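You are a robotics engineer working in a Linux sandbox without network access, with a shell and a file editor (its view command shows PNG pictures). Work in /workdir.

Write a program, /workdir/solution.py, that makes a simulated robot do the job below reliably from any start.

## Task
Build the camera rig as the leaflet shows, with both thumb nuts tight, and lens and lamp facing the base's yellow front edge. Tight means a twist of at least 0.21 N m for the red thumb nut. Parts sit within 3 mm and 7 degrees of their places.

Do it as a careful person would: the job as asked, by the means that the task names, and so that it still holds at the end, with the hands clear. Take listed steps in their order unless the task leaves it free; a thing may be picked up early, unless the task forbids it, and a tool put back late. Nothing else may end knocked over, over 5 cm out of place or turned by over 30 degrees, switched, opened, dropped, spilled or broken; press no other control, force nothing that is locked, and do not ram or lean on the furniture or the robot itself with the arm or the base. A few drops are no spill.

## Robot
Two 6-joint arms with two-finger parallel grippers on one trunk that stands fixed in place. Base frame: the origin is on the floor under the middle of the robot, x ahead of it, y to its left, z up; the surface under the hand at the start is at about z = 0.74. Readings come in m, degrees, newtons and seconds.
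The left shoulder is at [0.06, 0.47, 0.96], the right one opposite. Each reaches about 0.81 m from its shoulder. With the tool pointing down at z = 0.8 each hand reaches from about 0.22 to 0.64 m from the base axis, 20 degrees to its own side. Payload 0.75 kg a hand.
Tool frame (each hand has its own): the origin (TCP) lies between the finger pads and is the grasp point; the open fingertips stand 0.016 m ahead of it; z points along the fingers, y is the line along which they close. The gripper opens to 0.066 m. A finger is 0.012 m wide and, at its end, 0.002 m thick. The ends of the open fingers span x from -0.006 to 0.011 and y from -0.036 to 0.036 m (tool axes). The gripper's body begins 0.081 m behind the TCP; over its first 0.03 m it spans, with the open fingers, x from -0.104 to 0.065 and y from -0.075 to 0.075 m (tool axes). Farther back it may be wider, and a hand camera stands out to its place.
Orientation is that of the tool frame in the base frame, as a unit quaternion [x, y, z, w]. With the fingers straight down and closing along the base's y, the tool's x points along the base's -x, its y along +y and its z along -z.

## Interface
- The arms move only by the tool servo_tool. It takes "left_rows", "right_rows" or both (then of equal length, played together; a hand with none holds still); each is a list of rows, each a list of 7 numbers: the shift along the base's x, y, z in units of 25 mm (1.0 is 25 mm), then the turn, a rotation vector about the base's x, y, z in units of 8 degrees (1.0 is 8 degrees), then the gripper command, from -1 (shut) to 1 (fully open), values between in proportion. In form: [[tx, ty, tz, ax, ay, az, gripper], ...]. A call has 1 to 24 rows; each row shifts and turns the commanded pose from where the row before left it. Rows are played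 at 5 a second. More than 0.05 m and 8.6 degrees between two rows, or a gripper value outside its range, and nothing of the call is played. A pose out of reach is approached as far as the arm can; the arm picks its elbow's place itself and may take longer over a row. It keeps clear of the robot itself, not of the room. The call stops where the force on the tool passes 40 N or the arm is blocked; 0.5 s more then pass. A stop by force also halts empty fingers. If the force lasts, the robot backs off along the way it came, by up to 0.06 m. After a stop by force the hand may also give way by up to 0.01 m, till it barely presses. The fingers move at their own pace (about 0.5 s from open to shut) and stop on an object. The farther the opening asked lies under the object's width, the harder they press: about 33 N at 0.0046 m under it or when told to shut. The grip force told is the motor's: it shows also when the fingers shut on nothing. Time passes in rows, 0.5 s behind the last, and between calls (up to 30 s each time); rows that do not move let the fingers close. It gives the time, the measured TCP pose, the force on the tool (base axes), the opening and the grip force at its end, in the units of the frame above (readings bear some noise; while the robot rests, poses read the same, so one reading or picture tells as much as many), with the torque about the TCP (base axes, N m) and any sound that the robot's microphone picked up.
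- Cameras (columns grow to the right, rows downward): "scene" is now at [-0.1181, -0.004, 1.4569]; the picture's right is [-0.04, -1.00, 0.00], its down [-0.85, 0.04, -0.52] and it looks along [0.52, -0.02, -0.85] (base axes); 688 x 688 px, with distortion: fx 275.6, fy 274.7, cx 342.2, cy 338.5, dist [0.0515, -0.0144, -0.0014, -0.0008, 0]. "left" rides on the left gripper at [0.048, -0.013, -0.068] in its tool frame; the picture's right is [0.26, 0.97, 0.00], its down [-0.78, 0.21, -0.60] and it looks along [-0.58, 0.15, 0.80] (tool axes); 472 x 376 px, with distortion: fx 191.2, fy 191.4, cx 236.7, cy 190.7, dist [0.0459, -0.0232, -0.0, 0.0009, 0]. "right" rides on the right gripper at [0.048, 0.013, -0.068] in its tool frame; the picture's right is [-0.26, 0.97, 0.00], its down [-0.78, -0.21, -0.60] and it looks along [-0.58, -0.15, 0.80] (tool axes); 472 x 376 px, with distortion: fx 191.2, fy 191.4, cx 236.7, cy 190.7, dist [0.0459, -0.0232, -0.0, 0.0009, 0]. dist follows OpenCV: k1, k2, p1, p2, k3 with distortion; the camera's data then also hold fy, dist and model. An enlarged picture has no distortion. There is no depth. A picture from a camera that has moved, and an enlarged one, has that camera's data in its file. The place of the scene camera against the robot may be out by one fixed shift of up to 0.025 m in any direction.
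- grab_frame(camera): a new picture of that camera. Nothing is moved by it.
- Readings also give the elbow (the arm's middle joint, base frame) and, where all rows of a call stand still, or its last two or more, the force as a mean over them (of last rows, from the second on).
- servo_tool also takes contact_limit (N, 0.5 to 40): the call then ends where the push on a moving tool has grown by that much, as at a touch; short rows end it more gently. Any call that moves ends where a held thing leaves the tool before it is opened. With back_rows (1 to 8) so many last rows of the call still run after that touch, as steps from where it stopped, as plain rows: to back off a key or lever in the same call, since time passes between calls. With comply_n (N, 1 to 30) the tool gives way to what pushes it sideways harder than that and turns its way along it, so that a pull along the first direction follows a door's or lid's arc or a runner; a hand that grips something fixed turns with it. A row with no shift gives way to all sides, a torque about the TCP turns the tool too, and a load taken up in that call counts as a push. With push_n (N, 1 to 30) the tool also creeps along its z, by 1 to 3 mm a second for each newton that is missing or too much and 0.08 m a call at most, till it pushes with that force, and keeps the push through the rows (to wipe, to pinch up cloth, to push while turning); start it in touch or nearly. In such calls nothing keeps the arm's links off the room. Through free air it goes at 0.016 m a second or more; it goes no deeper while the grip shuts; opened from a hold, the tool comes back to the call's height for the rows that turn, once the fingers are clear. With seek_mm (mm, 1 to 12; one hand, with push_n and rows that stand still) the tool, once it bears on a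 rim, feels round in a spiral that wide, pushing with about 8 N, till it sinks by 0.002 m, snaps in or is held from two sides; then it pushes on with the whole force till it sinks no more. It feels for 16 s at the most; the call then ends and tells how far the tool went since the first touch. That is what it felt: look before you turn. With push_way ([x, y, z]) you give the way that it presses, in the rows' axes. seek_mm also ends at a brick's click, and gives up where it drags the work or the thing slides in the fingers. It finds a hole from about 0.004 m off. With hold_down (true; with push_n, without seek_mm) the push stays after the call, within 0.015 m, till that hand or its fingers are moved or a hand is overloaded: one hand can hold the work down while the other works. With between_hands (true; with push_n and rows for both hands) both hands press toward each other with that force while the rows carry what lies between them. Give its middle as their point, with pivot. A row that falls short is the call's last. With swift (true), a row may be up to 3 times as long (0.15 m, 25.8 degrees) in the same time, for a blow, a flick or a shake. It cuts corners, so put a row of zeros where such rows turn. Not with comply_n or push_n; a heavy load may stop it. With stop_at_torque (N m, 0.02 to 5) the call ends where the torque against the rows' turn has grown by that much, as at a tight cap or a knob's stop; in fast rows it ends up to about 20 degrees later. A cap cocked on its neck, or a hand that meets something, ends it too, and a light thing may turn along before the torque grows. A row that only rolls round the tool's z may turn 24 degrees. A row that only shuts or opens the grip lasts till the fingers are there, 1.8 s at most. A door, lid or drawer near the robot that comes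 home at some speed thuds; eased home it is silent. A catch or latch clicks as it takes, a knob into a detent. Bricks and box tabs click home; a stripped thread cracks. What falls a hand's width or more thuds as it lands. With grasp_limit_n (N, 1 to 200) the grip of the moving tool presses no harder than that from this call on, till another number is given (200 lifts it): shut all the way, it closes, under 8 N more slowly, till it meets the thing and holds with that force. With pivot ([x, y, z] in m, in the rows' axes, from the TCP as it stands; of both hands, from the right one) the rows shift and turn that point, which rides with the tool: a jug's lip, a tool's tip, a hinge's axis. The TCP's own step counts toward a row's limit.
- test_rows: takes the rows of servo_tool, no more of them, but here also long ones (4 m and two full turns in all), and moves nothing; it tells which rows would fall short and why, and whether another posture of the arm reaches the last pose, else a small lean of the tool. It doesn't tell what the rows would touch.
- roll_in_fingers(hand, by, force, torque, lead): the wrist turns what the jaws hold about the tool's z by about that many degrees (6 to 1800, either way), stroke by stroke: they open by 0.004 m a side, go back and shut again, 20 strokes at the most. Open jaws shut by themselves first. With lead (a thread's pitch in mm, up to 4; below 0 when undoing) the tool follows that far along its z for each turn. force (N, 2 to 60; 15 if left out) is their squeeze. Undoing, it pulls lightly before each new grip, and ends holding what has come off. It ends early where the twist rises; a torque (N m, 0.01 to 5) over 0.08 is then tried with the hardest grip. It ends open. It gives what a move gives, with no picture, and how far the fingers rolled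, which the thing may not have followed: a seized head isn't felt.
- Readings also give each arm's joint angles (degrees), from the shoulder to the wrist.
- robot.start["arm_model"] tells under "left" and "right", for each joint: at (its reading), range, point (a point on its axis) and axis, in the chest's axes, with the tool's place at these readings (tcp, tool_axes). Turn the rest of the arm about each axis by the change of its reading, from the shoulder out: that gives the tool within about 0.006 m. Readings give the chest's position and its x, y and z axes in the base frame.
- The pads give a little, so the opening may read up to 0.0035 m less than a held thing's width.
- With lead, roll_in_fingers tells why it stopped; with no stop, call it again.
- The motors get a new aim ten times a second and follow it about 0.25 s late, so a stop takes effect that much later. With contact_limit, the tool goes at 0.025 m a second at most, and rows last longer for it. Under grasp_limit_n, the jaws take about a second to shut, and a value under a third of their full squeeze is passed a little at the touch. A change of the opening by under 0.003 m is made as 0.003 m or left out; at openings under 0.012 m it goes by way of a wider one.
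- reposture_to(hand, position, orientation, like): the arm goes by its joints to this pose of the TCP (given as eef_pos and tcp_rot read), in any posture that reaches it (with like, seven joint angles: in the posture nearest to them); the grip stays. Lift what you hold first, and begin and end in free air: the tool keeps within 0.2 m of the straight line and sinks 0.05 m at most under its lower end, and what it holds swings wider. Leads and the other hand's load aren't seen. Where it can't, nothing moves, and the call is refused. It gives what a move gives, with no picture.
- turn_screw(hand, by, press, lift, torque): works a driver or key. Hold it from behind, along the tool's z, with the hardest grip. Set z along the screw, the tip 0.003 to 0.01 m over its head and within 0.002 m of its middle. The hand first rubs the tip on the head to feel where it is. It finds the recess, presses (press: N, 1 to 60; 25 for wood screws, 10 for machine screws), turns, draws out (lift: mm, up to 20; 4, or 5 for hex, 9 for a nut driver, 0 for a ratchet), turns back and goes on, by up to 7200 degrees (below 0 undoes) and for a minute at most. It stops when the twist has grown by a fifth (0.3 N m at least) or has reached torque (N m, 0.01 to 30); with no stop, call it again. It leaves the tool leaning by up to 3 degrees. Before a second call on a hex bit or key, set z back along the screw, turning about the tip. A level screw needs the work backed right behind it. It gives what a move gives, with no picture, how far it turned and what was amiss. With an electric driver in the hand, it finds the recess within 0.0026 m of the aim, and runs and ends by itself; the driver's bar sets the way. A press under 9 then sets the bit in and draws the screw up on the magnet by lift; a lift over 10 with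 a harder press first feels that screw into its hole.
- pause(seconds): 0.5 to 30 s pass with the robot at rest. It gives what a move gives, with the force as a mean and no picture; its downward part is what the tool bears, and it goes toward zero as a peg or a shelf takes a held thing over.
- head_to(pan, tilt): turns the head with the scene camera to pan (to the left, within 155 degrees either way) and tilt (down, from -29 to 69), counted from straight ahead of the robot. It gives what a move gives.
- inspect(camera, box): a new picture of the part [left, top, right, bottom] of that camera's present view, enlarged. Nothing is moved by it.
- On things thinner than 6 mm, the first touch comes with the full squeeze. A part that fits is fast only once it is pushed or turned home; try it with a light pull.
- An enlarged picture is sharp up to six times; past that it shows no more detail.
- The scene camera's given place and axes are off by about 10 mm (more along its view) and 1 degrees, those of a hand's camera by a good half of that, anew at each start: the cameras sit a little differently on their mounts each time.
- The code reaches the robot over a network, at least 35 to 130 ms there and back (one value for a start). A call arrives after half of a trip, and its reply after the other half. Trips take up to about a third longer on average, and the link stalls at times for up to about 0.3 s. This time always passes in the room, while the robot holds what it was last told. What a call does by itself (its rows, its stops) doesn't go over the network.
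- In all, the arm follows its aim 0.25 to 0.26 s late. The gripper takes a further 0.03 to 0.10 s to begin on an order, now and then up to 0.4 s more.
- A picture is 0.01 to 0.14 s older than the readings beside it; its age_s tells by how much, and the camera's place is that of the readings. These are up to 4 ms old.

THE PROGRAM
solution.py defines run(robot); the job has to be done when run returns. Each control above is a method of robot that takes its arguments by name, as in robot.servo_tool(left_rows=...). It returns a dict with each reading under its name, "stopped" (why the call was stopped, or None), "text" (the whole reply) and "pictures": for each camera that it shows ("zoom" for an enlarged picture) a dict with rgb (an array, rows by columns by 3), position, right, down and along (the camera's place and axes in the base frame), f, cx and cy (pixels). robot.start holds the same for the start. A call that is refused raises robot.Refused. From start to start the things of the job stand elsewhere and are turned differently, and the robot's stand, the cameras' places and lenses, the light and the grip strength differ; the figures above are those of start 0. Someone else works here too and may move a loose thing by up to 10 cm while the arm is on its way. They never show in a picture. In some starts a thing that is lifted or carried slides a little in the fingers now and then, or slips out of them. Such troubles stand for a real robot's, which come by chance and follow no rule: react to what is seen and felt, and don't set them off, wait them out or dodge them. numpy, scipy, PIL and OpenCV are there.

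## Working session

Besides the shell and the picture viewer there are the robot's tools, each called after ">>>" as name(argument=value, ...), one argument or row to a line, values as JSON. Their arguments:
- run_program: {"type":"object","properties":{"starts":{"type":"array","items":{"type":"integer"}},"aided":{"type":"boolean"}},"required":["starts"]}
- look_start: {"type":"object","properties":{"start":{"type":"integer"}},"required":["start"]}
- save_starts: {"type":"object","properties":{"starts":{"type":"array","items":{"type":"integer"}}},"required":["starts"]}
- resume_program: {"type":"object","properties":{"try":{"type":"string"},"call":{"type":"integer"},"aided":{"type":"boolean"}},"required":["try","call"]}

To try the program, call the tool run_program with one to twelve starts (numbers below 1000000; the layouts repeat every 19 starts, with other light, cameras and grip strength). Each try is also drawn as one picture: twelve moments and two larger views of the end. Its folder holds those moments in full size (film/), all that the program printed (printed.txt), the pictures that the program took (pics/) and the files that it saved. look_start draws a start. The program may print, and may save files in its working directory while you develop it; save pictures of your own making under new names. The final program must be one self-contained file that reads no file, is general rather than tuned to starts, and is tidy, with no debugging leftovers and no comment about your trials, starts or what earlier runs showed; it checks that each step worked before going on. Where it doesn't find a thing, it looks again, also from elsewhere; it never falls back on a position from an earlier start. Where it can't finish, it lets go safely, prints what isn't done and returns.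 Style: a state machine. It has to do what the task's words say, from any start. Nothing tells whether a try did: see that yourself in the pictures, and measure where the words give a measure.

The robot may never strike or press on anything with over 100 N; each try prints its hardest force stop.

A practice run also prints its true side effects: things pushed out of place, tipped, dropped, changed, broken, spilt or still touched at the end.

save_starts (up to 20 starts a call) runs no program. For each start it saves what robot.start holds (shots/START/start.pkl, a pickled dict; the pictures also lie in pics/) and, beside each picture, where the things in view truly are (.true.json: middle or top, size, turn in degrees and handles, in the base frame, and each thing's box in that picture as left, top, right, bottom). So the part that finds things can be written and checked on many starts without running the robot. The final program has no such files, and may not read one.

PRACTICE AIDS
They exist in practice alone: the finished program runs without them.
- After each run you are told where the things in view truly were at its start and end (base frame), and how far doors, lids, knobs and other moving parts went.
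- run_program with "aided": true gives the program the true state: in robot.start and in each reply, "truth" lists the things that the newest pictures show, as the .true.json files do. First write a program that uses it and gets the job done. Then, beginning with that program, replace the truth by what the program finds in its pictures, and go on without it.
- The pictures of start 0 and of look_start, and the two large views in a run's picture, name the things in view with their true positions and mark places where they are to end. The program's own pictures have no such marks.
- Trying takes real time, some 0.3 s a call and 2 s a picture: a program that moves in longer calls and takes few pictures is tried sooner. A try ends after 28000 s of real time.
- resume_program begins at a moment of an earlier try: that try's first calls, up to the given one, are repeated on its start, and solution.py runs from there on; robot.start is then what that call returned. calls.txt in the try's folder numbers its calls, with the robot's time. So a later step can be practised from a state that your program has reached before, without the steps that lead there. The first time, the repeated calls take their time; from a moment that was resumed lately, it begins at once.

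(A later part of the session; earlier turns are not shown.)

```bash
cd /workdir && ls && ls dev runs && wc -l src/*.py && cat build.sh
```

```text
__pycache__
build.sh
dev
pics
runs
shots
solution.py
src
start0
dev:
an1.py
an2.py
an_rep.py
basic.py
brief.sh
cache
cams11.pkl
cams9.pkl
err1.py
fing.py
h_col2.py
h_collect.py
h_e1.py
h_e2.py
h_log.py
h_rep.py
h_x.py
jobs.py
lib.py
looks.py
meas.pkl
meas1.py
meas2.py
mont.py
params.py
plot.py
sets.py
show.py
showm.py
sim.sh
t1.py
t_cr.py
t_find.py
t_firm.py
t_grasp.py
t_hand.py
t_k.py
t_look.py
t_parts.py
t_plan.py
t_plays.py
t_recap.py
t_seek.py
t_shape.py
t_show.py
t_sim.py
t_str.py
t_survey.py

runs:
002_start0
003_start0
003_start1
003_start2
003_start3
004_start1
004_start2
005_start11
005_start9
006_start2
007_start2
008_start0
008_start3
009_start11
009_start9
010_start20
010_start21
010_start22
010_start25
010_start26
010_start27
010_start29
010_start31
010_start33
010_start34
010_start35
010_start37
011_start26
011_start31
012_start26
012_start31
013_start31
014_start31
015_start31
016_start31
017_start22
017_start26
018_start38
018_start39
019_start42
019_start43
019_start47
019_start49
019_start51
019_start55
020_start57
020_start58
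020_start59
021_start57
022_start57
   105 src/00_head.py
   163 src/10_shapes.py
   106 src/20_parts.py
   329 src/30_vision.py
   306 src/40_arms.py
    65 src/45_cameras.py
   305 src/50_bench.py
   141 src/60_sight.py
   341 src/70_plan.py
   437 src/80_job.py
  2298 total
#!/bin/sh
# build.sh [dev file...] : concatenates src and optional dev hooks into solution.py
cd /workdir; cat src/*.py "$@" > solution.py; python3 -m py_compile solution.py && wc -l solution.py
```

View /workdir/start0/pics/000_scene.png

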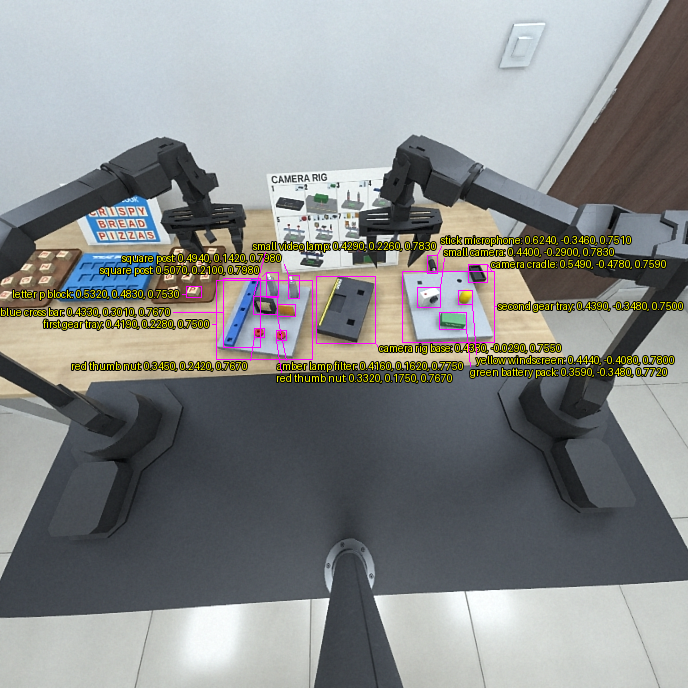

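```bash
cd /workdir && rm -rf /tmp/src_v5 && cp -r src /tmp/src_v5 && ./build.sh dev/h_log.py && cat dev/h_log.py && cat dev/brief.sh
```

```text
2475 solution.py


import pickle,sys,time,os,traceback,io,builtins
np.set_printoptions(precision=1,suppress=True,linewidth=170,sign=' ')
U=np.r_[[1000]*3,[1/DEG]*3]
_NAMES={'base':'camera rig base','post':'square post','bar':'blue cross bar','cradle':'camera cradle','camera':'small camera','lamp':'small video lamp','filter':'amber lamp filter','microphone':'stick microphone','windscreen':'yellow windscreen','battery':'green battery pack','nut':'red thumb nut'}
def _v(a,p=1): return '['+' '.join(('%.*f'%(p,x)).replace('-0.0','0.0') for x in np.ravel(a))+']'
def _overlay(o,gamma=0.7):
    im=(255*(o.view.rgb/255.)**gamma).astype('uint8')
    for p,a in zip(o.pixels,o.agreement()):
        cv2.circle(im,tuple((p*16).astype(int).tolist()),14,(0,255,0) if a>0.4 else (255,0,255),-1,cv2.LINE_AA,4)
    return im
class Spy:
    def __init__(s,robot): s._r=robot; s.start=robot.start; s.t=0; s.n=0; s.last=None; s.truth=[]; s.shift=0
    def __getattr__(s,k):
        if k=='Refused': return s._r.Refused
        f=getattr(s._r,k)
        def g(**kw):
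            s.n+=1; r=f(**kw); s.t=r.get('time_s',s.t)
            if 'left_width' in r: s.last=r
            if k=='grab_frame' and r.get('truth'): s.truth=r['truth']
            odd=[l for l in r.get('text','').split('\n') if any(w in l.lower() for w in('sound','heard','thud','click','crack'))]
            if r.get('stopped') or odd: print('   !!',k,r.get('stopped'),odd)
            more=[l[:260] for l in r.get('text','').split('\n') if l and not l.startswith(('left_','right_','chest','head','time','stopped')) and 'joints allow' not in l]
            if k in('servo_tool','reposture_to') and more and not odd: print('   >>',more)
            return r
        return g
def _glob(): return {k:v for k,v in globals().items() if isinstance(v,(type,Kind,Shape,Body))}|{'F%d%d'%(s,i):FINGERS[s][i] for s in(-1,1) for i in(0,1)}
def dump(obj,path,spy):
    ids={id(v):k for k,v in _glob().items() if not isinstance(v,type) or v.__module__==__name__}; ids[id(spy)]='robot'
    class P(pickle.Pickler):
        def persistent_id(s,o):
            if isinstance(o,View): return ('view',cv2.imencode('.png',o.rgb)[1].tobytes(),o.camera,o.f,*o.middle)
            return ids.get(id(o))
    P(open(path,'wb')).dump(obj)
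def undump(path,spy):
    G=_glob(); G['robot']=spy
    class Q(pickle.Unpickler):
        def persistent_load(s,k):
            if isinstance(k,tuple): return View(k[2],cv2.imdecode(np.frombuffer(k[1],'uint8'),1),*k[3:])
            return G[k]
    return Q(open(path,'rb')).load()
def true_of(spy,part,shift=0):
    c=[t for t in spy.truth if t['name']==_NAMES.get(part.name)]
    return min(c,key=lambda t:norm(np.array(t['centre'])-part.centre-shift)) if c else None
def true_error(spy,job,part):
    b=job.bench.base; tb=true_of(spy,b)
    if tb: spy.shift=np.array(tb['centre'])-b.centre
    sh=getattr(spy,'shift',0); t=true_of(spy,part,sh)
    return '' if t is None else ' E%s t%d'%(_v((part.centre+sh-t['centre'])/MM,0),t['tilt'])
def instrument(robot,verbose=True):
    sys.stdout=open('out.txt','w',buffering=1); os.makedirs('looks',exist_ok=True); os.makedirs('ck',exist_ok=True)
    spy=Spy(robot); count=[0]; resume=open('/workdir/dev/resume.txt').read().split() if os.path.exists('/workdir/dev/resume.txt') else []
    first=None
    if resume and robot.start['time_s']>1:
        job,first=undump('/workdir/runs/%s/ck/%s.pkl'%tuple(resume),spy); spy.n=int(resume[1]); first=getattr(Job,first).__name__
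        for p,f in zip(job.bench.parts,Bench({}).parts): p.seat=pose(f.seat[:3,3],p.seat[:3,:3]); p.depth=f.depth
        spy.start=pickle.load(open('/workdir/shots/0/start.pkl','rb')); fresh=Job(spy)
        for o,f in [(job,fresh),(job.bench,fresh.bench)]+list(zip(job.bench.parts,fresh.bench.parts))+[(job.arms[k],fresh.arms[k]) for k in SIDES]:
            for k,v in f.__dict__.items(): o.__dict__.setdefault(k,v)
    else: job=Job(spy)
    reg=Sight.register
    def register(self,arm,views,part=None,*a,**k):
        h0=arm.hand.pose; p0=None if part is None else part.local.copy(); n=count[0]; count[0]+=1
        maps=job.cameras.maps; job.cameras.maps=None; ch=job.bench.chart; job.bench.chart=None
        dump((job,arm,views,part,a,k,spy.truth),'looks/%03d.pkl'%n,spy); job.cameras.maps=maps; job.bench.chart=ch
        fit=reg(self,arm,views,part,*a,**k)
        if not fit: print('  L%d nothing in view'%n); return fit
        ims=[_overlay(o) for o in fit]; ims=[m if m.shape[0]==376 else cv2.resize(m,(376,376),interpolation=cv2.INTER_AREA) for m in ims]
        cv2.imwrite('looks/%03d.jpg'%n,np.hstack(ims)[:,:,::-1])
        d=difference(arm.hand.pose,h0)*U
        s='  L%d ag%.2f h%.1f/%.1f'%(n,np.concatenate([[0]]+[o.agreement() for o in fit]).mean(),norm(d[:3]),norm(d[3:]))
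        if part is not None:
            d=difference(part.local,p0)*U
            s+=' s%.2f f%.2f d%.1f/%.1f'%(support(fit,part),firmness(fit,part),norm(d[:3]),norm(d[3:]))
            m=job.move
            if part.carrier and part.carrier.found and norm(part.astray()[:3])<0.07: d=part.astray()*U; s+=' off%s/%.1f'%(_v(d[:3]),norm(d[3:]))
            s+=true_error(spy,job,part)
        print(s); return fit
    Sight.register=register
    def wrapm(name):
        f=getattr(Arm,name)
        def g(self,goal,*a,**k):
            n0=spy.n; r=f(self,goal,*a,**k)
            if verbose and not (name=='slide' and depth[0]) and n0!=spy.n:
                m=self.miss(goal,PAD if self.held is None else self.held.local[:3,3])*U
                print('   %s%s %s/%.1f'%(name,spy.n-n0 if name=='settle' else '',_v(m[:3]),norm(m[3:]))+(' F%s'%_v(spy.last[self.side+'_wrist_force'],0) if k.get('touching') else ''))
            return r
        def h(self,goal,*a,**k):
            if name=='settle': depth[0]+=1
            try: return g(self,goal,*a,**k)
            finally:
                if name=='settle': depth[0]-=1
        setattr(Arm,name,h)
    depth=[0]; wrapm('slide'); wrapm('settle')
    dp=Arm.dip
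    def dip(self,p,drop):
        a=carry(self.hand.pose,p); dp(self,p,drop); print('   dip %.1f went%s F%s'%(drop/MM,_v((carry(self.hand.pose,p)-a)/MM),_v(spy.last[self.side+'_wrist_force'],0))+(' off%s'%_v(job.move.part.astray()[:3]/MM) if job.move.spot is None else ''))
    Arm.dip=dip
    sf=Arm.set_fingers
    def set_fingers(self,o,*a,**k):
        sf(self,o,*a,**k)
        if o<self.width or o==0: print('   grip %.1f %.0fN'%(self.width/MM,spy.last[self.side+'_finger_force']))
    Arm.set_fingers=set_fingers
    pl=Arm.play; LOG=open('plays.txt','w',buffering=1)
    def play(self,aims,**k):
        pl(self,aims,**k); r=spy.last; LOG.write(' '.join('%.5f'%x for x in np.r_[self.side=='left',self.aim,self.q,r[self.side+'_wrist_force'],r[self.side+'_wrist_torque']])+'\n')
    Arm.play=play
    pr=Arm.press
    def press(self,f,p):
        h=self.hand.pose; pr(self,f,p)
        if f: print('   press %d moved%s F%s'%(f,_v(difference(self.hand.pose,h)[:3]/MM),_v(spy.last[self.side+'_wrist_force'],0)))
    Arm.press=press
    ro=Arm.roll
    def roll(self,a,**k):
        small=abs(a-self.aim[5])<3*DEG; ro(self,a,**k)
        if small or k: print('   roll %.1f T%.2f w%.1f'%(self.q[5]/DEG,self.twist,self.width/MM))
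    Arm.roll=roll
    rc=Sight.recapture
    def recapture(self,views,part,c):
        T=part.pose; t=time.process_time(); n=len(part.rivals); rc(self,views,part,c); print('  recapture %s rivals %d+%d moved %.1f (%.1fs)'%(part.name,n,c,part.kind.apart(part.pose,T)/MM,time.process_time()-t))
    Sight.recapture=recapture
    sv=Sight.survey; ns=[0]
    def survey(self,*a,**k):
        B=self.bench; old={p:(p.pose if p.found else None) for p in [B.base]+B.trays+B.parts}; t=time.process_time(); got=[]; tl=self.tiles
        def tiles():
            got.extend(tl()); self.tiles=tl; del self.tiles
            maps=job.cameras.maps; job.cameras.maps=None; dump((job,got,spy.truth),'looks/S%d.pkl'%ns[0],spy); job.cameras.maps=maps; return got
        self.tiles=tiles
        try: sv(self,*a,**k)
        finally:
            cv2.imwrite('looks/S%d.jpg'%ns[0],np.hstack([_overlay(Outline(v,B.things,B.scene,4).match(3))[80:620] for v in got])[:,:,::-1])
            s=''
            for p,T in old.items():
                if not p.found: s+=' NO %s'%p.name
                elif not p.seated and p.parent is None:
                    if T is not None and p.kind.apart(p.pose,T)>5*MM: s+=' %s moved %.0f'%(p.name,p.kind.apart(p.pose,T)/MM)
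                    if p.rivals: s+=' %s+%d'%(p.name,len(p.rivals))
            print(' survey S%d%s (%.0fs)'%(ns[0],s,time.process_time()-t)); ns[0]+=1
    Sight.survey=survey
    db=Sight.doubtful
    def doubtful(self):
        ft=self._fit_things
        def f(*a):
            fit=ft(*a); del self._fit_things; cv2.imwrite('looks/final.jpg',_overlay(fit.outlines[0])[:,:,::-1]); cv2.imwrite('looks/final_raw.jpg',fit.outlines[0].view.rgb[:,:,::-1])
            print(' final '+' '.join('%s %.2f/%.1f/%.0f'%(p.name[:3],firmness(fit.outlines,p),norm(p.astray()[:3])/MM,norm(p.astray()[3:])/DEG) for p in self.bench.parts if p.seated)); return fit
        self._fit_things=f; return db(self)
    Sight.doubtful=doubtful
    st=Job.step
    def step(self,state):
        m=self.move; d=''; name=state.__name__
        if name in CKPT: dump((job,name),'ck/%d.pkl'%spy.n,spy)
        if m is not None and name in('pick','drag'):
            H0=m.grip; f_=lambda H:'%d%s'%(angle_between(H[:3,2],-UP)/DEG,'^' if H[2,0]>0.1 else '')
            d='%s %s w%d c%.1f %s'%(m.part.name,m.arm.side,m.width/MM,m.cost,f_(H0))+('' if name=='drag' else '>'+f_(m.goal@inv(m.hold))+('' if m.spot is None else ' via %s'%_v(m.spot[:3,3]*100,0)))
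        print('[%.0f #%d] %s %s'%(spy.t,spy.n,name,d))
        return st(self,state)
    Job.step=step
    return spy,job,getattr(job,first or 'prepare')
CKPT=('choose','tighten','insert','recover','check','carry')
def verdict(spy,job):
    spy.grab_frame(camera='scene'); B=job.bench; tb=true_of(spy,B.base)
    if not tb: return
    T=pose(np.array(tb['centre'])-[0,0,.015],rot_z(tb['yaw']*DEG)); out=[]
    for p in B.parts:
        c=carry(T@p.seat_on(B.base),p.shape.centre); ts=[t for t in spy.truth if t['name']==_NAMES[p.name]]
        if ts and p.seated:
            t=min(ts,key=lambda t:norm(t['centre']-c)); out.append('%s%s y%d t%d'%(p.name[:4],_v((t['centre']-c)@T[:3,:3]/MM),wrap((t['yaw']-tb['yaw'])*DEG)/DEG,t['tilt']))
    print('VERDICT base',tb['centre'],tb['yaw'],'|',' | '.join(out))
def run(robot):
    spy,job,state=instrument(robot)
    try: main(spy,job,state)
    except Exception: print(traceback.format_exc()[-900:])
    verdict(spy,job)
    print('END t=%.0f calls=%d cpu=%.0f'%(spy.t,spy.n,time.process_time()))
def main(spy,job,state):
    while state: state=job.step(state)
#!/bin/sh
# brief.sh RUNDIR : states and troubles only
grep -vE "^   (slide|settle|grip|roll)|^  L|\] (choose|screw|carry|verify|push_home|start_thread|tighten)" $1/out.txt | cut -c1-${2:-330}
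```

>>> run_program(
  starts=[60,61,62,63],
  aided=true,
)

```text
start 60: the program ran to its end; ended at 1095 s after 810 calls; force stops 0; side effects: none; picture: runs/023_start60/film.png
truly, at the start (base frame, m): camera rig base middle [0.532, 0.03, 0.755], turned -162.0 degrees; square post middle [0.626, 0.329, 0.798], turned -81.0 degrees; square post middle [0.637, 0.26, 0.798], turned -81.0 degrees; blue cross bar middle [0.525, 0.389, 0.767], turned 9.0 degrees; camera cradle middle [0.697, -0.189, 0.758], turned -125.0 degrees; small camera middle [0.513, -0.183, 0.783], turned -62.0 degrees; small video lamp middle [0.547, 0.317, 0.783], turned -81.0 degrees; amber lamp filter middle [0.557, 0.252, 0.775], turned -81.0 degrees; stick microphone middle [0.536, -0.406, 0.751], turned 6.0 degrees; yellow windscreen middle [0.534, -0.299, 0.78], turned -82.0 degrees; green battery pack middle [0.442, -0.253, 0.772], turned -94.0 degrees; red thumb nut middle [0.463, 0.304, 0.767], turned -81.0 degrees; red thumb nut middle [0.473, 0.236, 0.767], turned -81.0 degrees; first gear tray middle [0.537, 0.315, 0.75], turned -81.0 degrees; second gear tray middle [0.521, -0.241, 0.75], turned -81.0 degrees
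truly, at the end (base frame, m): camera rig base middle [0.354, 0.027, 0.755], turned -95.0 degrees; square post middle [0.389, 0.086, 0.804], turned -95.0 degrees; square post middle [0.379, -0.037, 0.804], turned 172.0 degrees; blue cross bar middle [0.383, 0.025, 0.842], turned 86.0 degrees; camera cradle middle [0.384, 0.025, 0.856], turned -94.0 degrees; small camera middle [0.379, 0.025, 0.889], turned -94.0 degrees; small video lamp middle [0.391, 0.139, 0.872], turned -94.0 degrees; amber lamp filter middle [0.385, 0.139, 0.892], turned -94.0 degrees; stick microphone middle [0.376, -0.088, 0.876], turned -61.0 degrees; yellow windscreen middle [0.376, -0.088, 0.909], turned -108.0 degrees; green battery pack middle [0.323, 0.03, 0.773], turned -95.0 degrees; red thumb nut middle [0.389, 0.086, 0.856], turned -25.0 degrees; red thumb nut middle [0.379, -0.037, 0.856], turned -147.0 degrees

start 61: the program ran to its end; ended at 999 s after 702 calls; force stops 0; side effects: none; picture: runs/023_start61/film.png
truly, at the start (base frame, m): camera rig base middle [0.495, 0.026, 0.755], turned -174.0 degrees; square post middle [0.575, 0.284, 0.798], turned -104.0 degrees; square post middle [0.558, 0.216, 0.798], turned -104.0 degrees; blue cross bar middle [0.506, 0.378, 0.767], turned -14.0 degrees; camera cradle middle [0.484, -0.457, 0.754], turned -1.0 degrees; small camera middle [0.473, -0.244, 0.783], turned -69.0 degrees; small video lamp middle [0.497, 0.303, 0.783], turned -104.0 degrees; amber lamp filter middle [0.482, 0.24, 0.775], turned -104.0 degrees; stick microphone middle [0.565, -0.37, 0.787], turned -89.0 degrees; yellow windscreen middle [0.48, -0.362, 0.78], turned -89.0 degrees; green battery pack middle [0.394,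 -0.304, 0.772], turned -101.0 degrees; red thumb nut middle [0.415, 0.324, 0.767], turned -104.0 degrees; red thumb nut middle [0.399, 0.258, 0.767], turned -104.0 degrees; first gear tray middle [0.488, 0.306, 0.75], turned -104.0 degrees; letter p block middle [0.582, 0.533, 0.753], turned -98.0 degrees; letter r block middle [0.644, 0.505, 0.753], turned -176.0 degrees
truly, at the end (base frame, m): camera rig base middle [0.374, 0.084, 0.755], turned -142.0 degrees; square post middle [0.442, 0.098, 0.804], turned 36.0 degrees; square post middle [0.344, 0.022, 0.804], turned 35.0 degrees; blue cross bar middle [0.393, 0.059, 0.842], turned -142.0 degrees; camera cradle middle [0.393, 0.059, 0.856], turned -141.0 degrees; small camera middle [0.391, 0.063, 0.889], turned -141.0 degrees; small video lamp middle [0.483, 0.13, 0.872], turned -141.0 degrees; amber lamp filter middle [0.479, 0.135, 0.892], turned 39.0 degrees; stick microphone middle [0.304, -0.011, 0.876], turned -36.0 degrees; yellow windscreen middle [0.305, -0.012, 0.909], turned 27.0 degrees; green battery pack middle [0.356, 0.109, 0.773], turned 38.0 degrees; red thumb nut middle [0.442, 0.098, 0.856], turned -24.0 degrees; red thumb nut middle [0.344, 0.022, 0.856], turned -80.0 degrees

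start 62: the program ran to its end; ended at 1049 s after 779 calls; force stops 0; side effects: none; picture: runs/023_start62/film.png
truly, at the start (base frame, m): camera rig base middle [0.433, -0.091, 0.755], turned -3.0 degrees; square post middle [0.483, 0.246, 0.798], turned -96.0 degrees; square post middle [0.476, 0.176, 0.798], turned -96.0 degrees; blue cross bar middle [0.402, 0.33, 0.767], turned -6.0 degrees; camera cradle middle [0.496, -0.264, 0.767], turned -70.0 degrees; small camera middle [0.414, -0.3, 0.783], turned -50.0 degrees; small video lamp middle [0.404, 0.255, 0.783], turned -96.0 degrees; amber lamp filter middle [0.397, 0.19, 0.775], turned -96.0 degrees; stick microphone middle [0.542, -0.391, 0.787], turned -70.0 degrees; yellow windscreen middle [0.458, -0.411, 0.78], turned -70.0 degrees; green battery pack middle [0.358, -0.383, 0.772], turned -82.0 degrees; red thumb nut middle [0.319, 0.264, 0.767], turned -96.0 degrees; red thumb nut middle [0.312, 0.196, 0.767], turned -96.0 degrees; first gear tray middle [0.394, 0.256, 0.75], turned -96.0 degrees; second gear tray middle [0.433, -0.356, 0.75], turned -70.0 degrees
truly, at the end (base frame, m): camera rig base middle [0.356, -0.055, 0.755], turned -46.0 degrees; square post middle [0.334, 0.01, 0.804], turned -138.0 degrees; square post middle [0.42, -0.079, 0.804], turned -49.0 degrees; blue cross bar middle [0.377, -0.034, 0.842], turned -46.0 degrees; camera cradle middle [0.377, -0.033, 0.856], turned 134.0 degrees; small camera middle [0.374, -0.036, 0.889], turned -46.0 degrees; small video lamp middle [0.298, 0.048, 0.872], turned -46.0 degrees; amber lamp filter middle [0.293, 0.043, 0.892], turned 134.0 degrees; stick microphone middle [0.455, -0.116, 0.876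], turned -42.0 degrees; yellow windscreen middle [0.455, -0.115, 0.909], turned -150.0 degrees; green battery pack middle [0.333, -0.077, 0.773], turned -46.0 degrees; red thumb nut middle [0.42, -0.079, 0.856], turned -21.0 degrees; red thumb nut middle [0.334, 0.01, 0.856], turned -79.0 degrees; letter z block middle [0.532, 0.597, 0.753], turned -170.0 degrees; letter p block middle [0.532, 0.533, 0.753], turned -98.0 degrees

start 63: the program ran to its end; ended at 1149 s after 809 calls; force stops 0; side effects: none; picture: runs/023_start63/film.png
truly, at the start (base frame, m): camera rig base middle [0.451, -0.106, 0.755], turned -107.0 degrees; square post middle [0.532, 0.184, 0.798], turned -90.0 degrees; square post middle [0.532, 0.114, 0.798], turned -90.0 degrees; blue cross bar middle [0.442, 0.26, 0.767], turned 0.0 degrees; camera cradle middle [0.586, -0.343, 0.754], turned -81.0 degrees; small camera middle [0.405, -0.376, 0.783], turned -63.0 degrees; small video lamp middle [0.452, 0.185, 0.783], turned -90.0 degrees; amber lamp filter middle [0.452, 0.12, 0.775], turned -90.0 degrees; stick microphone middle [0.511, -0.492, 0.787], turned -83.0 degrees; yellow windscreen middle [0.425, -0.493, 0.78], turned -83.0 degrees; green battery pack middle [0.333, -0.444, 0.772], turned -95.0 degrees; red thumb nut middle [0.367, 0.185, 0.767], turned -90.0 degrees; red thumb nut middle [0.367, 0.117, 0.767], turned -90.0 degrees; first gear tray middle [0.442, 0.185, 0.75], turned -90.0 degrees; second gear tray middle [0.412, -0.434, 0.75], turned -83.0 degrees; camera rig leaflet middle [0.744, -0.15, 0.873], turned -83.0 degrees
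truly, at the end (base frame, m): camera rig base middle [0.297, -0.055, 0.755], turned -90.0 degrees; square post middle [0.327, 0.007, 0.805], turned -92.0 degrees; square post middle [0.327, -0.117, 0.804], turned 177.0 degrees; blue cross bar middle [0.328, -0.055, 0.842], turned -90.0 degrees; camera cradle middle [0.328, -0.055, 0.856], turned -89.0 degrees; small camera middle [0.323, -0.055, 0.889], turned -89.0 degrees; small video lamp middle [0.328, 0.059, 0.872], turned -89.0 degrees; amber lamp filter middle [0.322, 0.058, 0.892], turned 91.0 degrees; stick microphone middle [0.329, -0.169, 0.876], turned 122.0 degrees; yellow windscreen middle [0.329, -0.169, 0.909], turned -106.0 degrees; green battery pack middle [0.266, -0.055, 0.773], turned 90.0 degrees; red thumb nut middle [0.327, 0.007, 0.856], turned -83.0 degrees; red thumb nut middle [0.327, -0.117, 0.856], turned -104.0 degrees; second gear tray middle [0.412, -0.434, 0.75], turned -83.0 degrees; letter z block middle [0.532, 0.497, 0.753], turned -170.0 degrees
```

```bash
cd /workdir && for s in 60 61 62 63; do echo == $s; dev/brief.sh runs/023_start$s 420 | grep -vE "^   (dip|press)|\] insert|\] revisit"; done
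```

```text
== 60
[0 #0] prepare 
[20 #16] locate 
  recapture tray rivals 1+24 moved 0.2 (0.2s)
 survey S0 post+1 nut+3 nut+2 windscreen+3 (4s)
[61 #37] drag base left w13 c0.0 0
 survey S1 base moved 10 post+1 nut+3 nut+2 windscreen+3 (1s)
[107 #63] drag base left w13 c0.0 0
 survey S2 base moved 6 post+1 nut+3 nut+2 windscreen+3 (1s)
[149 #92] pick battery right w38 c0.4 0>0
  recapture battery rivals 0+24 moved 1.5 (0.3s)
[186 #129] pick post left w20 c0.2 15>14
  recapture post rivals 1+0 moved 0.4 (0.0s)
[232 #172] pick post left w20 c0.6 14>15
[277 #220] pick bar left w28 c0.6 0>0
[314 #258] pick nut left w26 c0.2 0>0
  recapture nut rivals 3+0 moved 0.9 (0.0s)
   !! servo_tool stopped in row 15 (left hand): the torque grew by the amount asked; the commanded pose is now the measured one []
  recapture nut rivals 0+24 moved 1.1 (0.4s)
[515 #365] pick nut left w26 c0.4 14>15 via [40 1 85]
  recapture nut rivals 2+0 moved 0.6 (0.0s)
[537 #385] lay_down 
[550 #398] pick nut right w26 c0.3 0>0
   !! servo_tool stopped in row 13 (right hand): the torque grew by the amount asked; the commanded pose is now the measured one []
[776 #517] pick lamp left w16 c0.0 0>0
  recapture lamp rivals 0+24 moved 0.7 (0.3s)
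[820 #560] pick cradle right w38 c2.5 48>48 via [49 -45 74]
[854 #580] lay_down 
[866 #593] pick cradle right w38 c0.6 10^>29
[908 #635] pick microphone right w22 c2.3 30^>59
  recapture microphone rivals 0+24 moved 0.2 (0.3s)
[950 #671] pick filter left w4 c0.1 0>0
[1008 #727] pick camera right w56 c0.7 15>14
[1050 #768] pick windscreen right w32 c0.0 0>0
  recapture windscreen rivals 3+0 moved 0.2 (0.0s)
[1085 #804] check 
 final bat 0.60/0.6/1 pos 0.60/0.3/1 pos 0.60/0.2/1 bar 0.63/0.4/1 nut 0.60/0.4/0 nut 0.60/0.4/1 lam 0.61/0.5/0 cra 0.61/0.5/1 mic 0.60/0.6/0 fil 0.61/0.2/1 cam 0.61/0.4/0 win 0.60/0.2/0
[1092 #807] finish 
[1094 #809] report 
The rig is built.
VERDICT base [0.354, 0.027, 0.755] -95.0 | batt[-0.3 1.1 0.0] y0 t0 | post[0.2 -0.3 -0.5] y0 t0 | post[-0.4 0.5 -0.5] y-93 t0 | bar[-0.5 -0.9 0.0] y-178 t0 | nut[0.2 -0.3 -0.5] y70 t0 | nut[-0.4 0.5 -0.5] y-51 t0 | lamp[-0.8 -2.0 0.0] y0 t0 | crad[-0.6 0.1 0.0] y0 t0 | micr[-1.4 1.9 -0.5] y33 t0 | filt[-0.3 -1.2 0.0] y0 t0 | came[-0.2 -0.8 -0.3] y0 t0 | wind[-1.4 1.9 -1.0] y-13 t0
END t=1094 calls=810 cpu=54
== 61
[0 #0] prepare 
[21 #16] locate 
  recapture tray rivals 0+24 moved 0.2 (0.2s)
 survey S0 post+1 nut+2 nut+2 windscreen+3 (4s)
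[62 #37] drag base left w13 c0.0 0
 survey S1 base moved 13 tray moved 5 post+1 nut+2 nut+2 windscreen+3 (1s)
[118 #68] pick battery right w38 c1.2 29>30
  recapture battery rivals 0+24 moved 0.1 (0.4s)
  recapture battery rivals 0+24 moved 0.1 (0.3s)
[160 #106] pick post left w20 c0.1 0>0
  recapture post rivals 1+0 moved 0.6 (0.0s)
[208 #147] pick post left w20 c0.1 0>0
[262 #201] pick bar left w28 c0.5 0>0
[301 #239] pick nut left w26 c0.1 0>0
  recapture nut rivals 2+24 moved 0.7 (0.3s)
  recapture nut rivals 0+24 moved 0.5 (0.4s)
   !! servo_tool stopped in row 14 (left hand): the torque grew by the amount asked; the commanded pose is now the measured one []
[505 #348] pick nut left w26 c0.1 0>0
  recapture nut rivals 2+0 moved 0.8 (0.0s)
   !! servo_tool stopped in row 14 (left hand): the torque grew by the amount asked; the commanded pose is now the measured one []
[708 #451] pick lamp left w16 c0.1 0>0
  recapture lamp rivals 0+24 moved 0.2 (0.4s)
  recapture lamp rivals 0+24 moved 2.1 (0.4s)
[742 #488] pick cradle right w14 c5.6 31^>90
  recapture cradle rivals 0+24 moved 0.1 (0.4s)
[796 #526] pick microphone right w22 c0.0 0>0
[842 #572] pick filter left w4 c0.1 0>0
  recapture filter rivals 0+24 moved 1.6 (0.3s)
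  recapture filter rivals 0+24 moved 0.2 (0.3s)
  recapture filter rivals 0+24 moved 1.0 (0.3s)
  recapture filter rivals 0+24 moved 0.1 (0.5s)
[896 #614] pick camera right w28 c1.1 29>29
[949 #659] pick windscreen right w32 c0.0 0>0
  recapture windscreen rivals 3+0 moved 0.1 (0.1s)
[988 #696] check 
 final bat 0.60/1.0/1 pos 0.46/0.2/0 pos 0.60/0.3/1 bar 0.61/0.9/1 nut 0.60/0.4/0 nut 0.60/0.4/1 lam 0.60/0.9/1 cra 0.60/0.3/1 mic 0.60/0.4/1 fil 0.60/0.5/0 cam 0.61/0.7/0 win 0.61/0.4/0
[996 #699] finish 
[999 #701] report 
The rig is built.
VERDICT base [0.374, 0.084, 0.755] -142.0 | batt[-1.2 1.4 0.0] y-180 t0 | post[-0.2 0.8 -0.5] y178 t0 | post[-0.2 0.4 -0.5] y176 t0 | bar[0.4 1.4 0.0] y0 t0 | nut[-0.2 0.8 -0.5] y117 t0 | nut[-0.2 0.4 -0.5] y62 t0 | lamp[-0.2 1.8 0.0] y0 t0 | crad[0.4 1.4 0.0] y0 t0 | micr[-0.4 1.8 -0.5] y106 t0 | filt[-0.1 2.2 0.0] y-178 t0 | came[-0.5 1.2 -0.3] y0 t0 | wind[-0.5 3.2 -1.0] y168 t0
END t=999 calls=702 cpu=54
== 62
[0 #0] prepare 
[20 #16] locate 
 survey S0 tray+1 post+1 nut+1 nut+1 windscreen+2 (4s)
[61 #37] drag base right w13 c0.0 0
 survey S1 base moved 9 tray+1 post+1 nut+1 nut+1 windscreen+2 (1s)
[99 #62] pick battery right w38 c0.1 0>0
[134 #98] pick post left w20 c0.0 0>0
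  recapture post rivals 1+0 moved 0.9 (0.0s)
[182 #143] pick post left w20 c0.7 29>30
[244 #209] pick bar left w28 c1.2 15>15
[279 #247] pick nut left w26 c0.2 0>0
  recapture nut rivals 1+0 moved 0.6 (0.0s)
   !! servo_tool stopped in row 13 (left hand): the torque grew by the amount asked; the commanded pose is now the measured one []
[494 #370] pick nut left w26 c0.4 0>0 via [36 0 85]
  recapture nut rivals 1+0 moved 0.7 (0.0s)
[524 #391] lay_down 
[538 #409] pick nut right w26 c0.0 0>0
  recapture nut rivals 0+24 moved 1.2 (0.3s)
   !! servo_tool stopped in row 13 (right hand): the torque grew by the amount asked; the commanded pose is now the measured one []
[766 #527] pick lamp left w16 c0.0 0>0
[814 #572] pick cradle right w38 c0.0 0>0
[857 #610] pick microphone right w22 c0.0 0>0
[897 #652] pick filter left w4 c0.0 0>0
[947 #693] pick camera right w56 c0.2 0>0
  recapture camera rivals 0+24 moved 0.1 (0.3s)
[988 #732] pick windscreen right w32 c0.0 0>0
  recapture windscreen rivals 2+0 moved 0.2 (0.0s)
[1037 #773] check 
 final bat 0.60/0.5/1 pos 0.53/0.4/1 pos 0.60/0.3/2 bar 0.62/0.7/1 nut 0.60/0.4/0 nut 0.60/0.4/0 lam 0.61/0.3/1 cra 0.60/0.1/1 mic 0.60/0.4/1 fil 0.61/0.2/0 cam 0.60/1.1/1 win 0.60/0.5/0
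[1046 #776] finish 
[1048 #778] report 
The rig is built.
VERDICT base [0.356, -0.055, 0.755] -46.0 | batt[-0.2 0.4 0.0] y0 t0 | post[0.0 -0.7 -0.5] y-92 t0 | post[-0.3 -0.6 -0.5] y-2 t0 | bar[-0.5 -0.3 0.0] y0 t0 | nut[0.0 -0.7 -0.5] y-33 t0 | nut[-0.3 -0.6 -0.5] y24 t0 | lamp[-0.4 0.7 0.0] y0 t0 | crad[-1.2 0.4 0.0] y-180 t0 | micr[-1.3 -1.2 -0.5] y4 t0 | filt[-0.3 0.5 0.0] y-180 t0 | came[-1.2 0.3 -0.3] y0 t0 | wind[-2.1 -0.5 -1.0] y-104 t0
END t=1048 calls=779 cpu=46
== 63
[0 #0] prepare 
[21 #16] locate 
  recapture tray rivals 0+24 moved 0.2 (0.2s)
 survey S0 post+1 nut+1 nut+1 windscreen+3 (4s)
[62 #37] drag base right w13 c0.0 0
 survey S1 base moved 7 post+1 nut+1 nut+1 windscreen+3 (1s)
[99 #64] drag base right w42 c0.0 0
  recapture tray rivals 0+24 moved 0.0 (0.2s)
 survey S2 post+1 nut+1 nut+1 windscreen+3 (1s)
[131 #86] pick battery right w38 c0.2 0>0
[176 #128] pick post left w20 c0.1 0>0
  recapture post rivals 1+0 moved 0.0 (0.0s)
[241 #185] pick post left w20 c0.8 29>29
  recapture post rivals 0+24 moved 0.8 (0.3s)
  recapture post rivals 0+24 moved 0.9 (0.3s)
[288 #231] pick bar left w28 c0.8 15>15
[326 #270] pick nut left w26 c0.2 0>0
  recapture nut rivals 1+0 moved 0.5 (0.0s)
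  recapture nut rivals 0+24 moved 0.5 (0.4s)
   !! servo_tool stopped in row 14 (left hand): the torque grew by the amount asked; the commanded pose is now the measured one []
[531 #380] pick nut left w26 c0.3 0>0 via [35 -2 85]
  recapture nut rivals 1+0 moved 0.4 (0.0s)
  recapture nut rivals 0+24 moved 1.2 (0.4s)
[555 #398] lay_down 
  recapture nut rivals 0+24 moved 0.2 (0.4s)
[568 #411] pick nut right w26 c0.0 0>0
   !! servo_tool stopped in row 14 (right hand): the torque grew by the amount asked; the commanded pose is now the measured one []
  recapture nut rivals 0+24 moved 0.9 (0.4s)
[784 #523] pick lamp left w16 c0.0 0>0
[825 #562] pick cradle right w14 c6.5 51>90
   !! servo_tool stopped in row 9 (right hand): the held thing left the tool; the commanded pose is now the measured one ['heard: thud']
the right arm was stopped: stopped in row 9 (right hand): the held thing left the tool; the commanded pose is now the measured one
[865 #582] recover 
 survey S3 cradle+1 windscreen+3 (11s)
 final bat 0.57/0.9/1 pos 0.60/0.4/0 pos 0.60/0.5/2 bar 0.62/0.9/0 nut 0.60/0.4/1 nut 0.60/0.6/1 lam 0.62/1.2/1
[877 #593] pick cradle right w4 c2.7 61>0
  recapture cradle rivals 1+24 moved 15.6 (0.4s)
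the cradle lies otherwise than it seemed
[897 #597] recover 
 survey S4 cradle moved 16 windscreen+3 (11s)
 final bat 0.57/0.9/1 pos 0.60/0.4/0 pos 0.60/0.5/2 bar 0.62/1.0/0 nut 0.60/0.4/1 nut 0.60/0.6/1 lam 0.62/1.1/1
[912 #608] pick cradle right w4 c3.7 61>0
  recapture cradle rivals 0+24 moved 13.5 (0.3s)
  recapture cradle rivals 0+24 moved 10.1 (0.3s)
  recapture cradle rivals 0+24 moved 5.4 (0.3s)
  recapture cradle rivals 0+24 moved 3.0 (0.3s)
[967 #645] pick microphone right w22 c0.0 0>0
[1010 #685] pick filter left w4 c0.0 0>0
[1064 #730] pick camera right w56 c0.2 0>0
[1104 #767] pick windscreen right w32 c0.0 0>0
  recapture windscreen rivals 3+0 moved 0.3 (0.0s)
[1139 #803] check 
 final bat 0.57/0.9/1 pos 0.60/0.4/0 pos 0.60/0.4/2 bar 0.64/1.0/1 nut 0.60/0.4/1 nut 0.60/0.5/0 lam 0.61/0.9/1 cra 0.61/0.1/1 mic 0.60/0.2/0 fil 0.61/0.8/0 cam 0.61/0.5/1 win 0.60/0.4/0
[1146 #806] finish 
[1149 #808] report 
The rig is built.
VERDICT base [0.297, -0.055, 0.755] -90.0 | batt[0.0 1.2 0.0] y-180 t0 | post[0.0 0.0 0.5] y-2 t0 | post[0.0 0.0 -0.5] y-93 t0 | bar[0.0 1.0 0.0] y0 t0 | nut[0.0 0.0 -0.5] y6 t0 | nut[0.0 0.0 -0.5] y-13 t0 | lamp[0.0 1.9 0.0] y0 t0 | crad[0.0 1.0 0.0] y0 t0 | micr[0.0 2.0 -0.5] y-148 t0 | filt[1.0 2.7 0.0] y-178 t0 | came[0.0 0.2 -0.3] y0 t0 | wind[0.0 2.0 -1.0] y-15 t0
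END t=1149 calls=809 cpu=83
```

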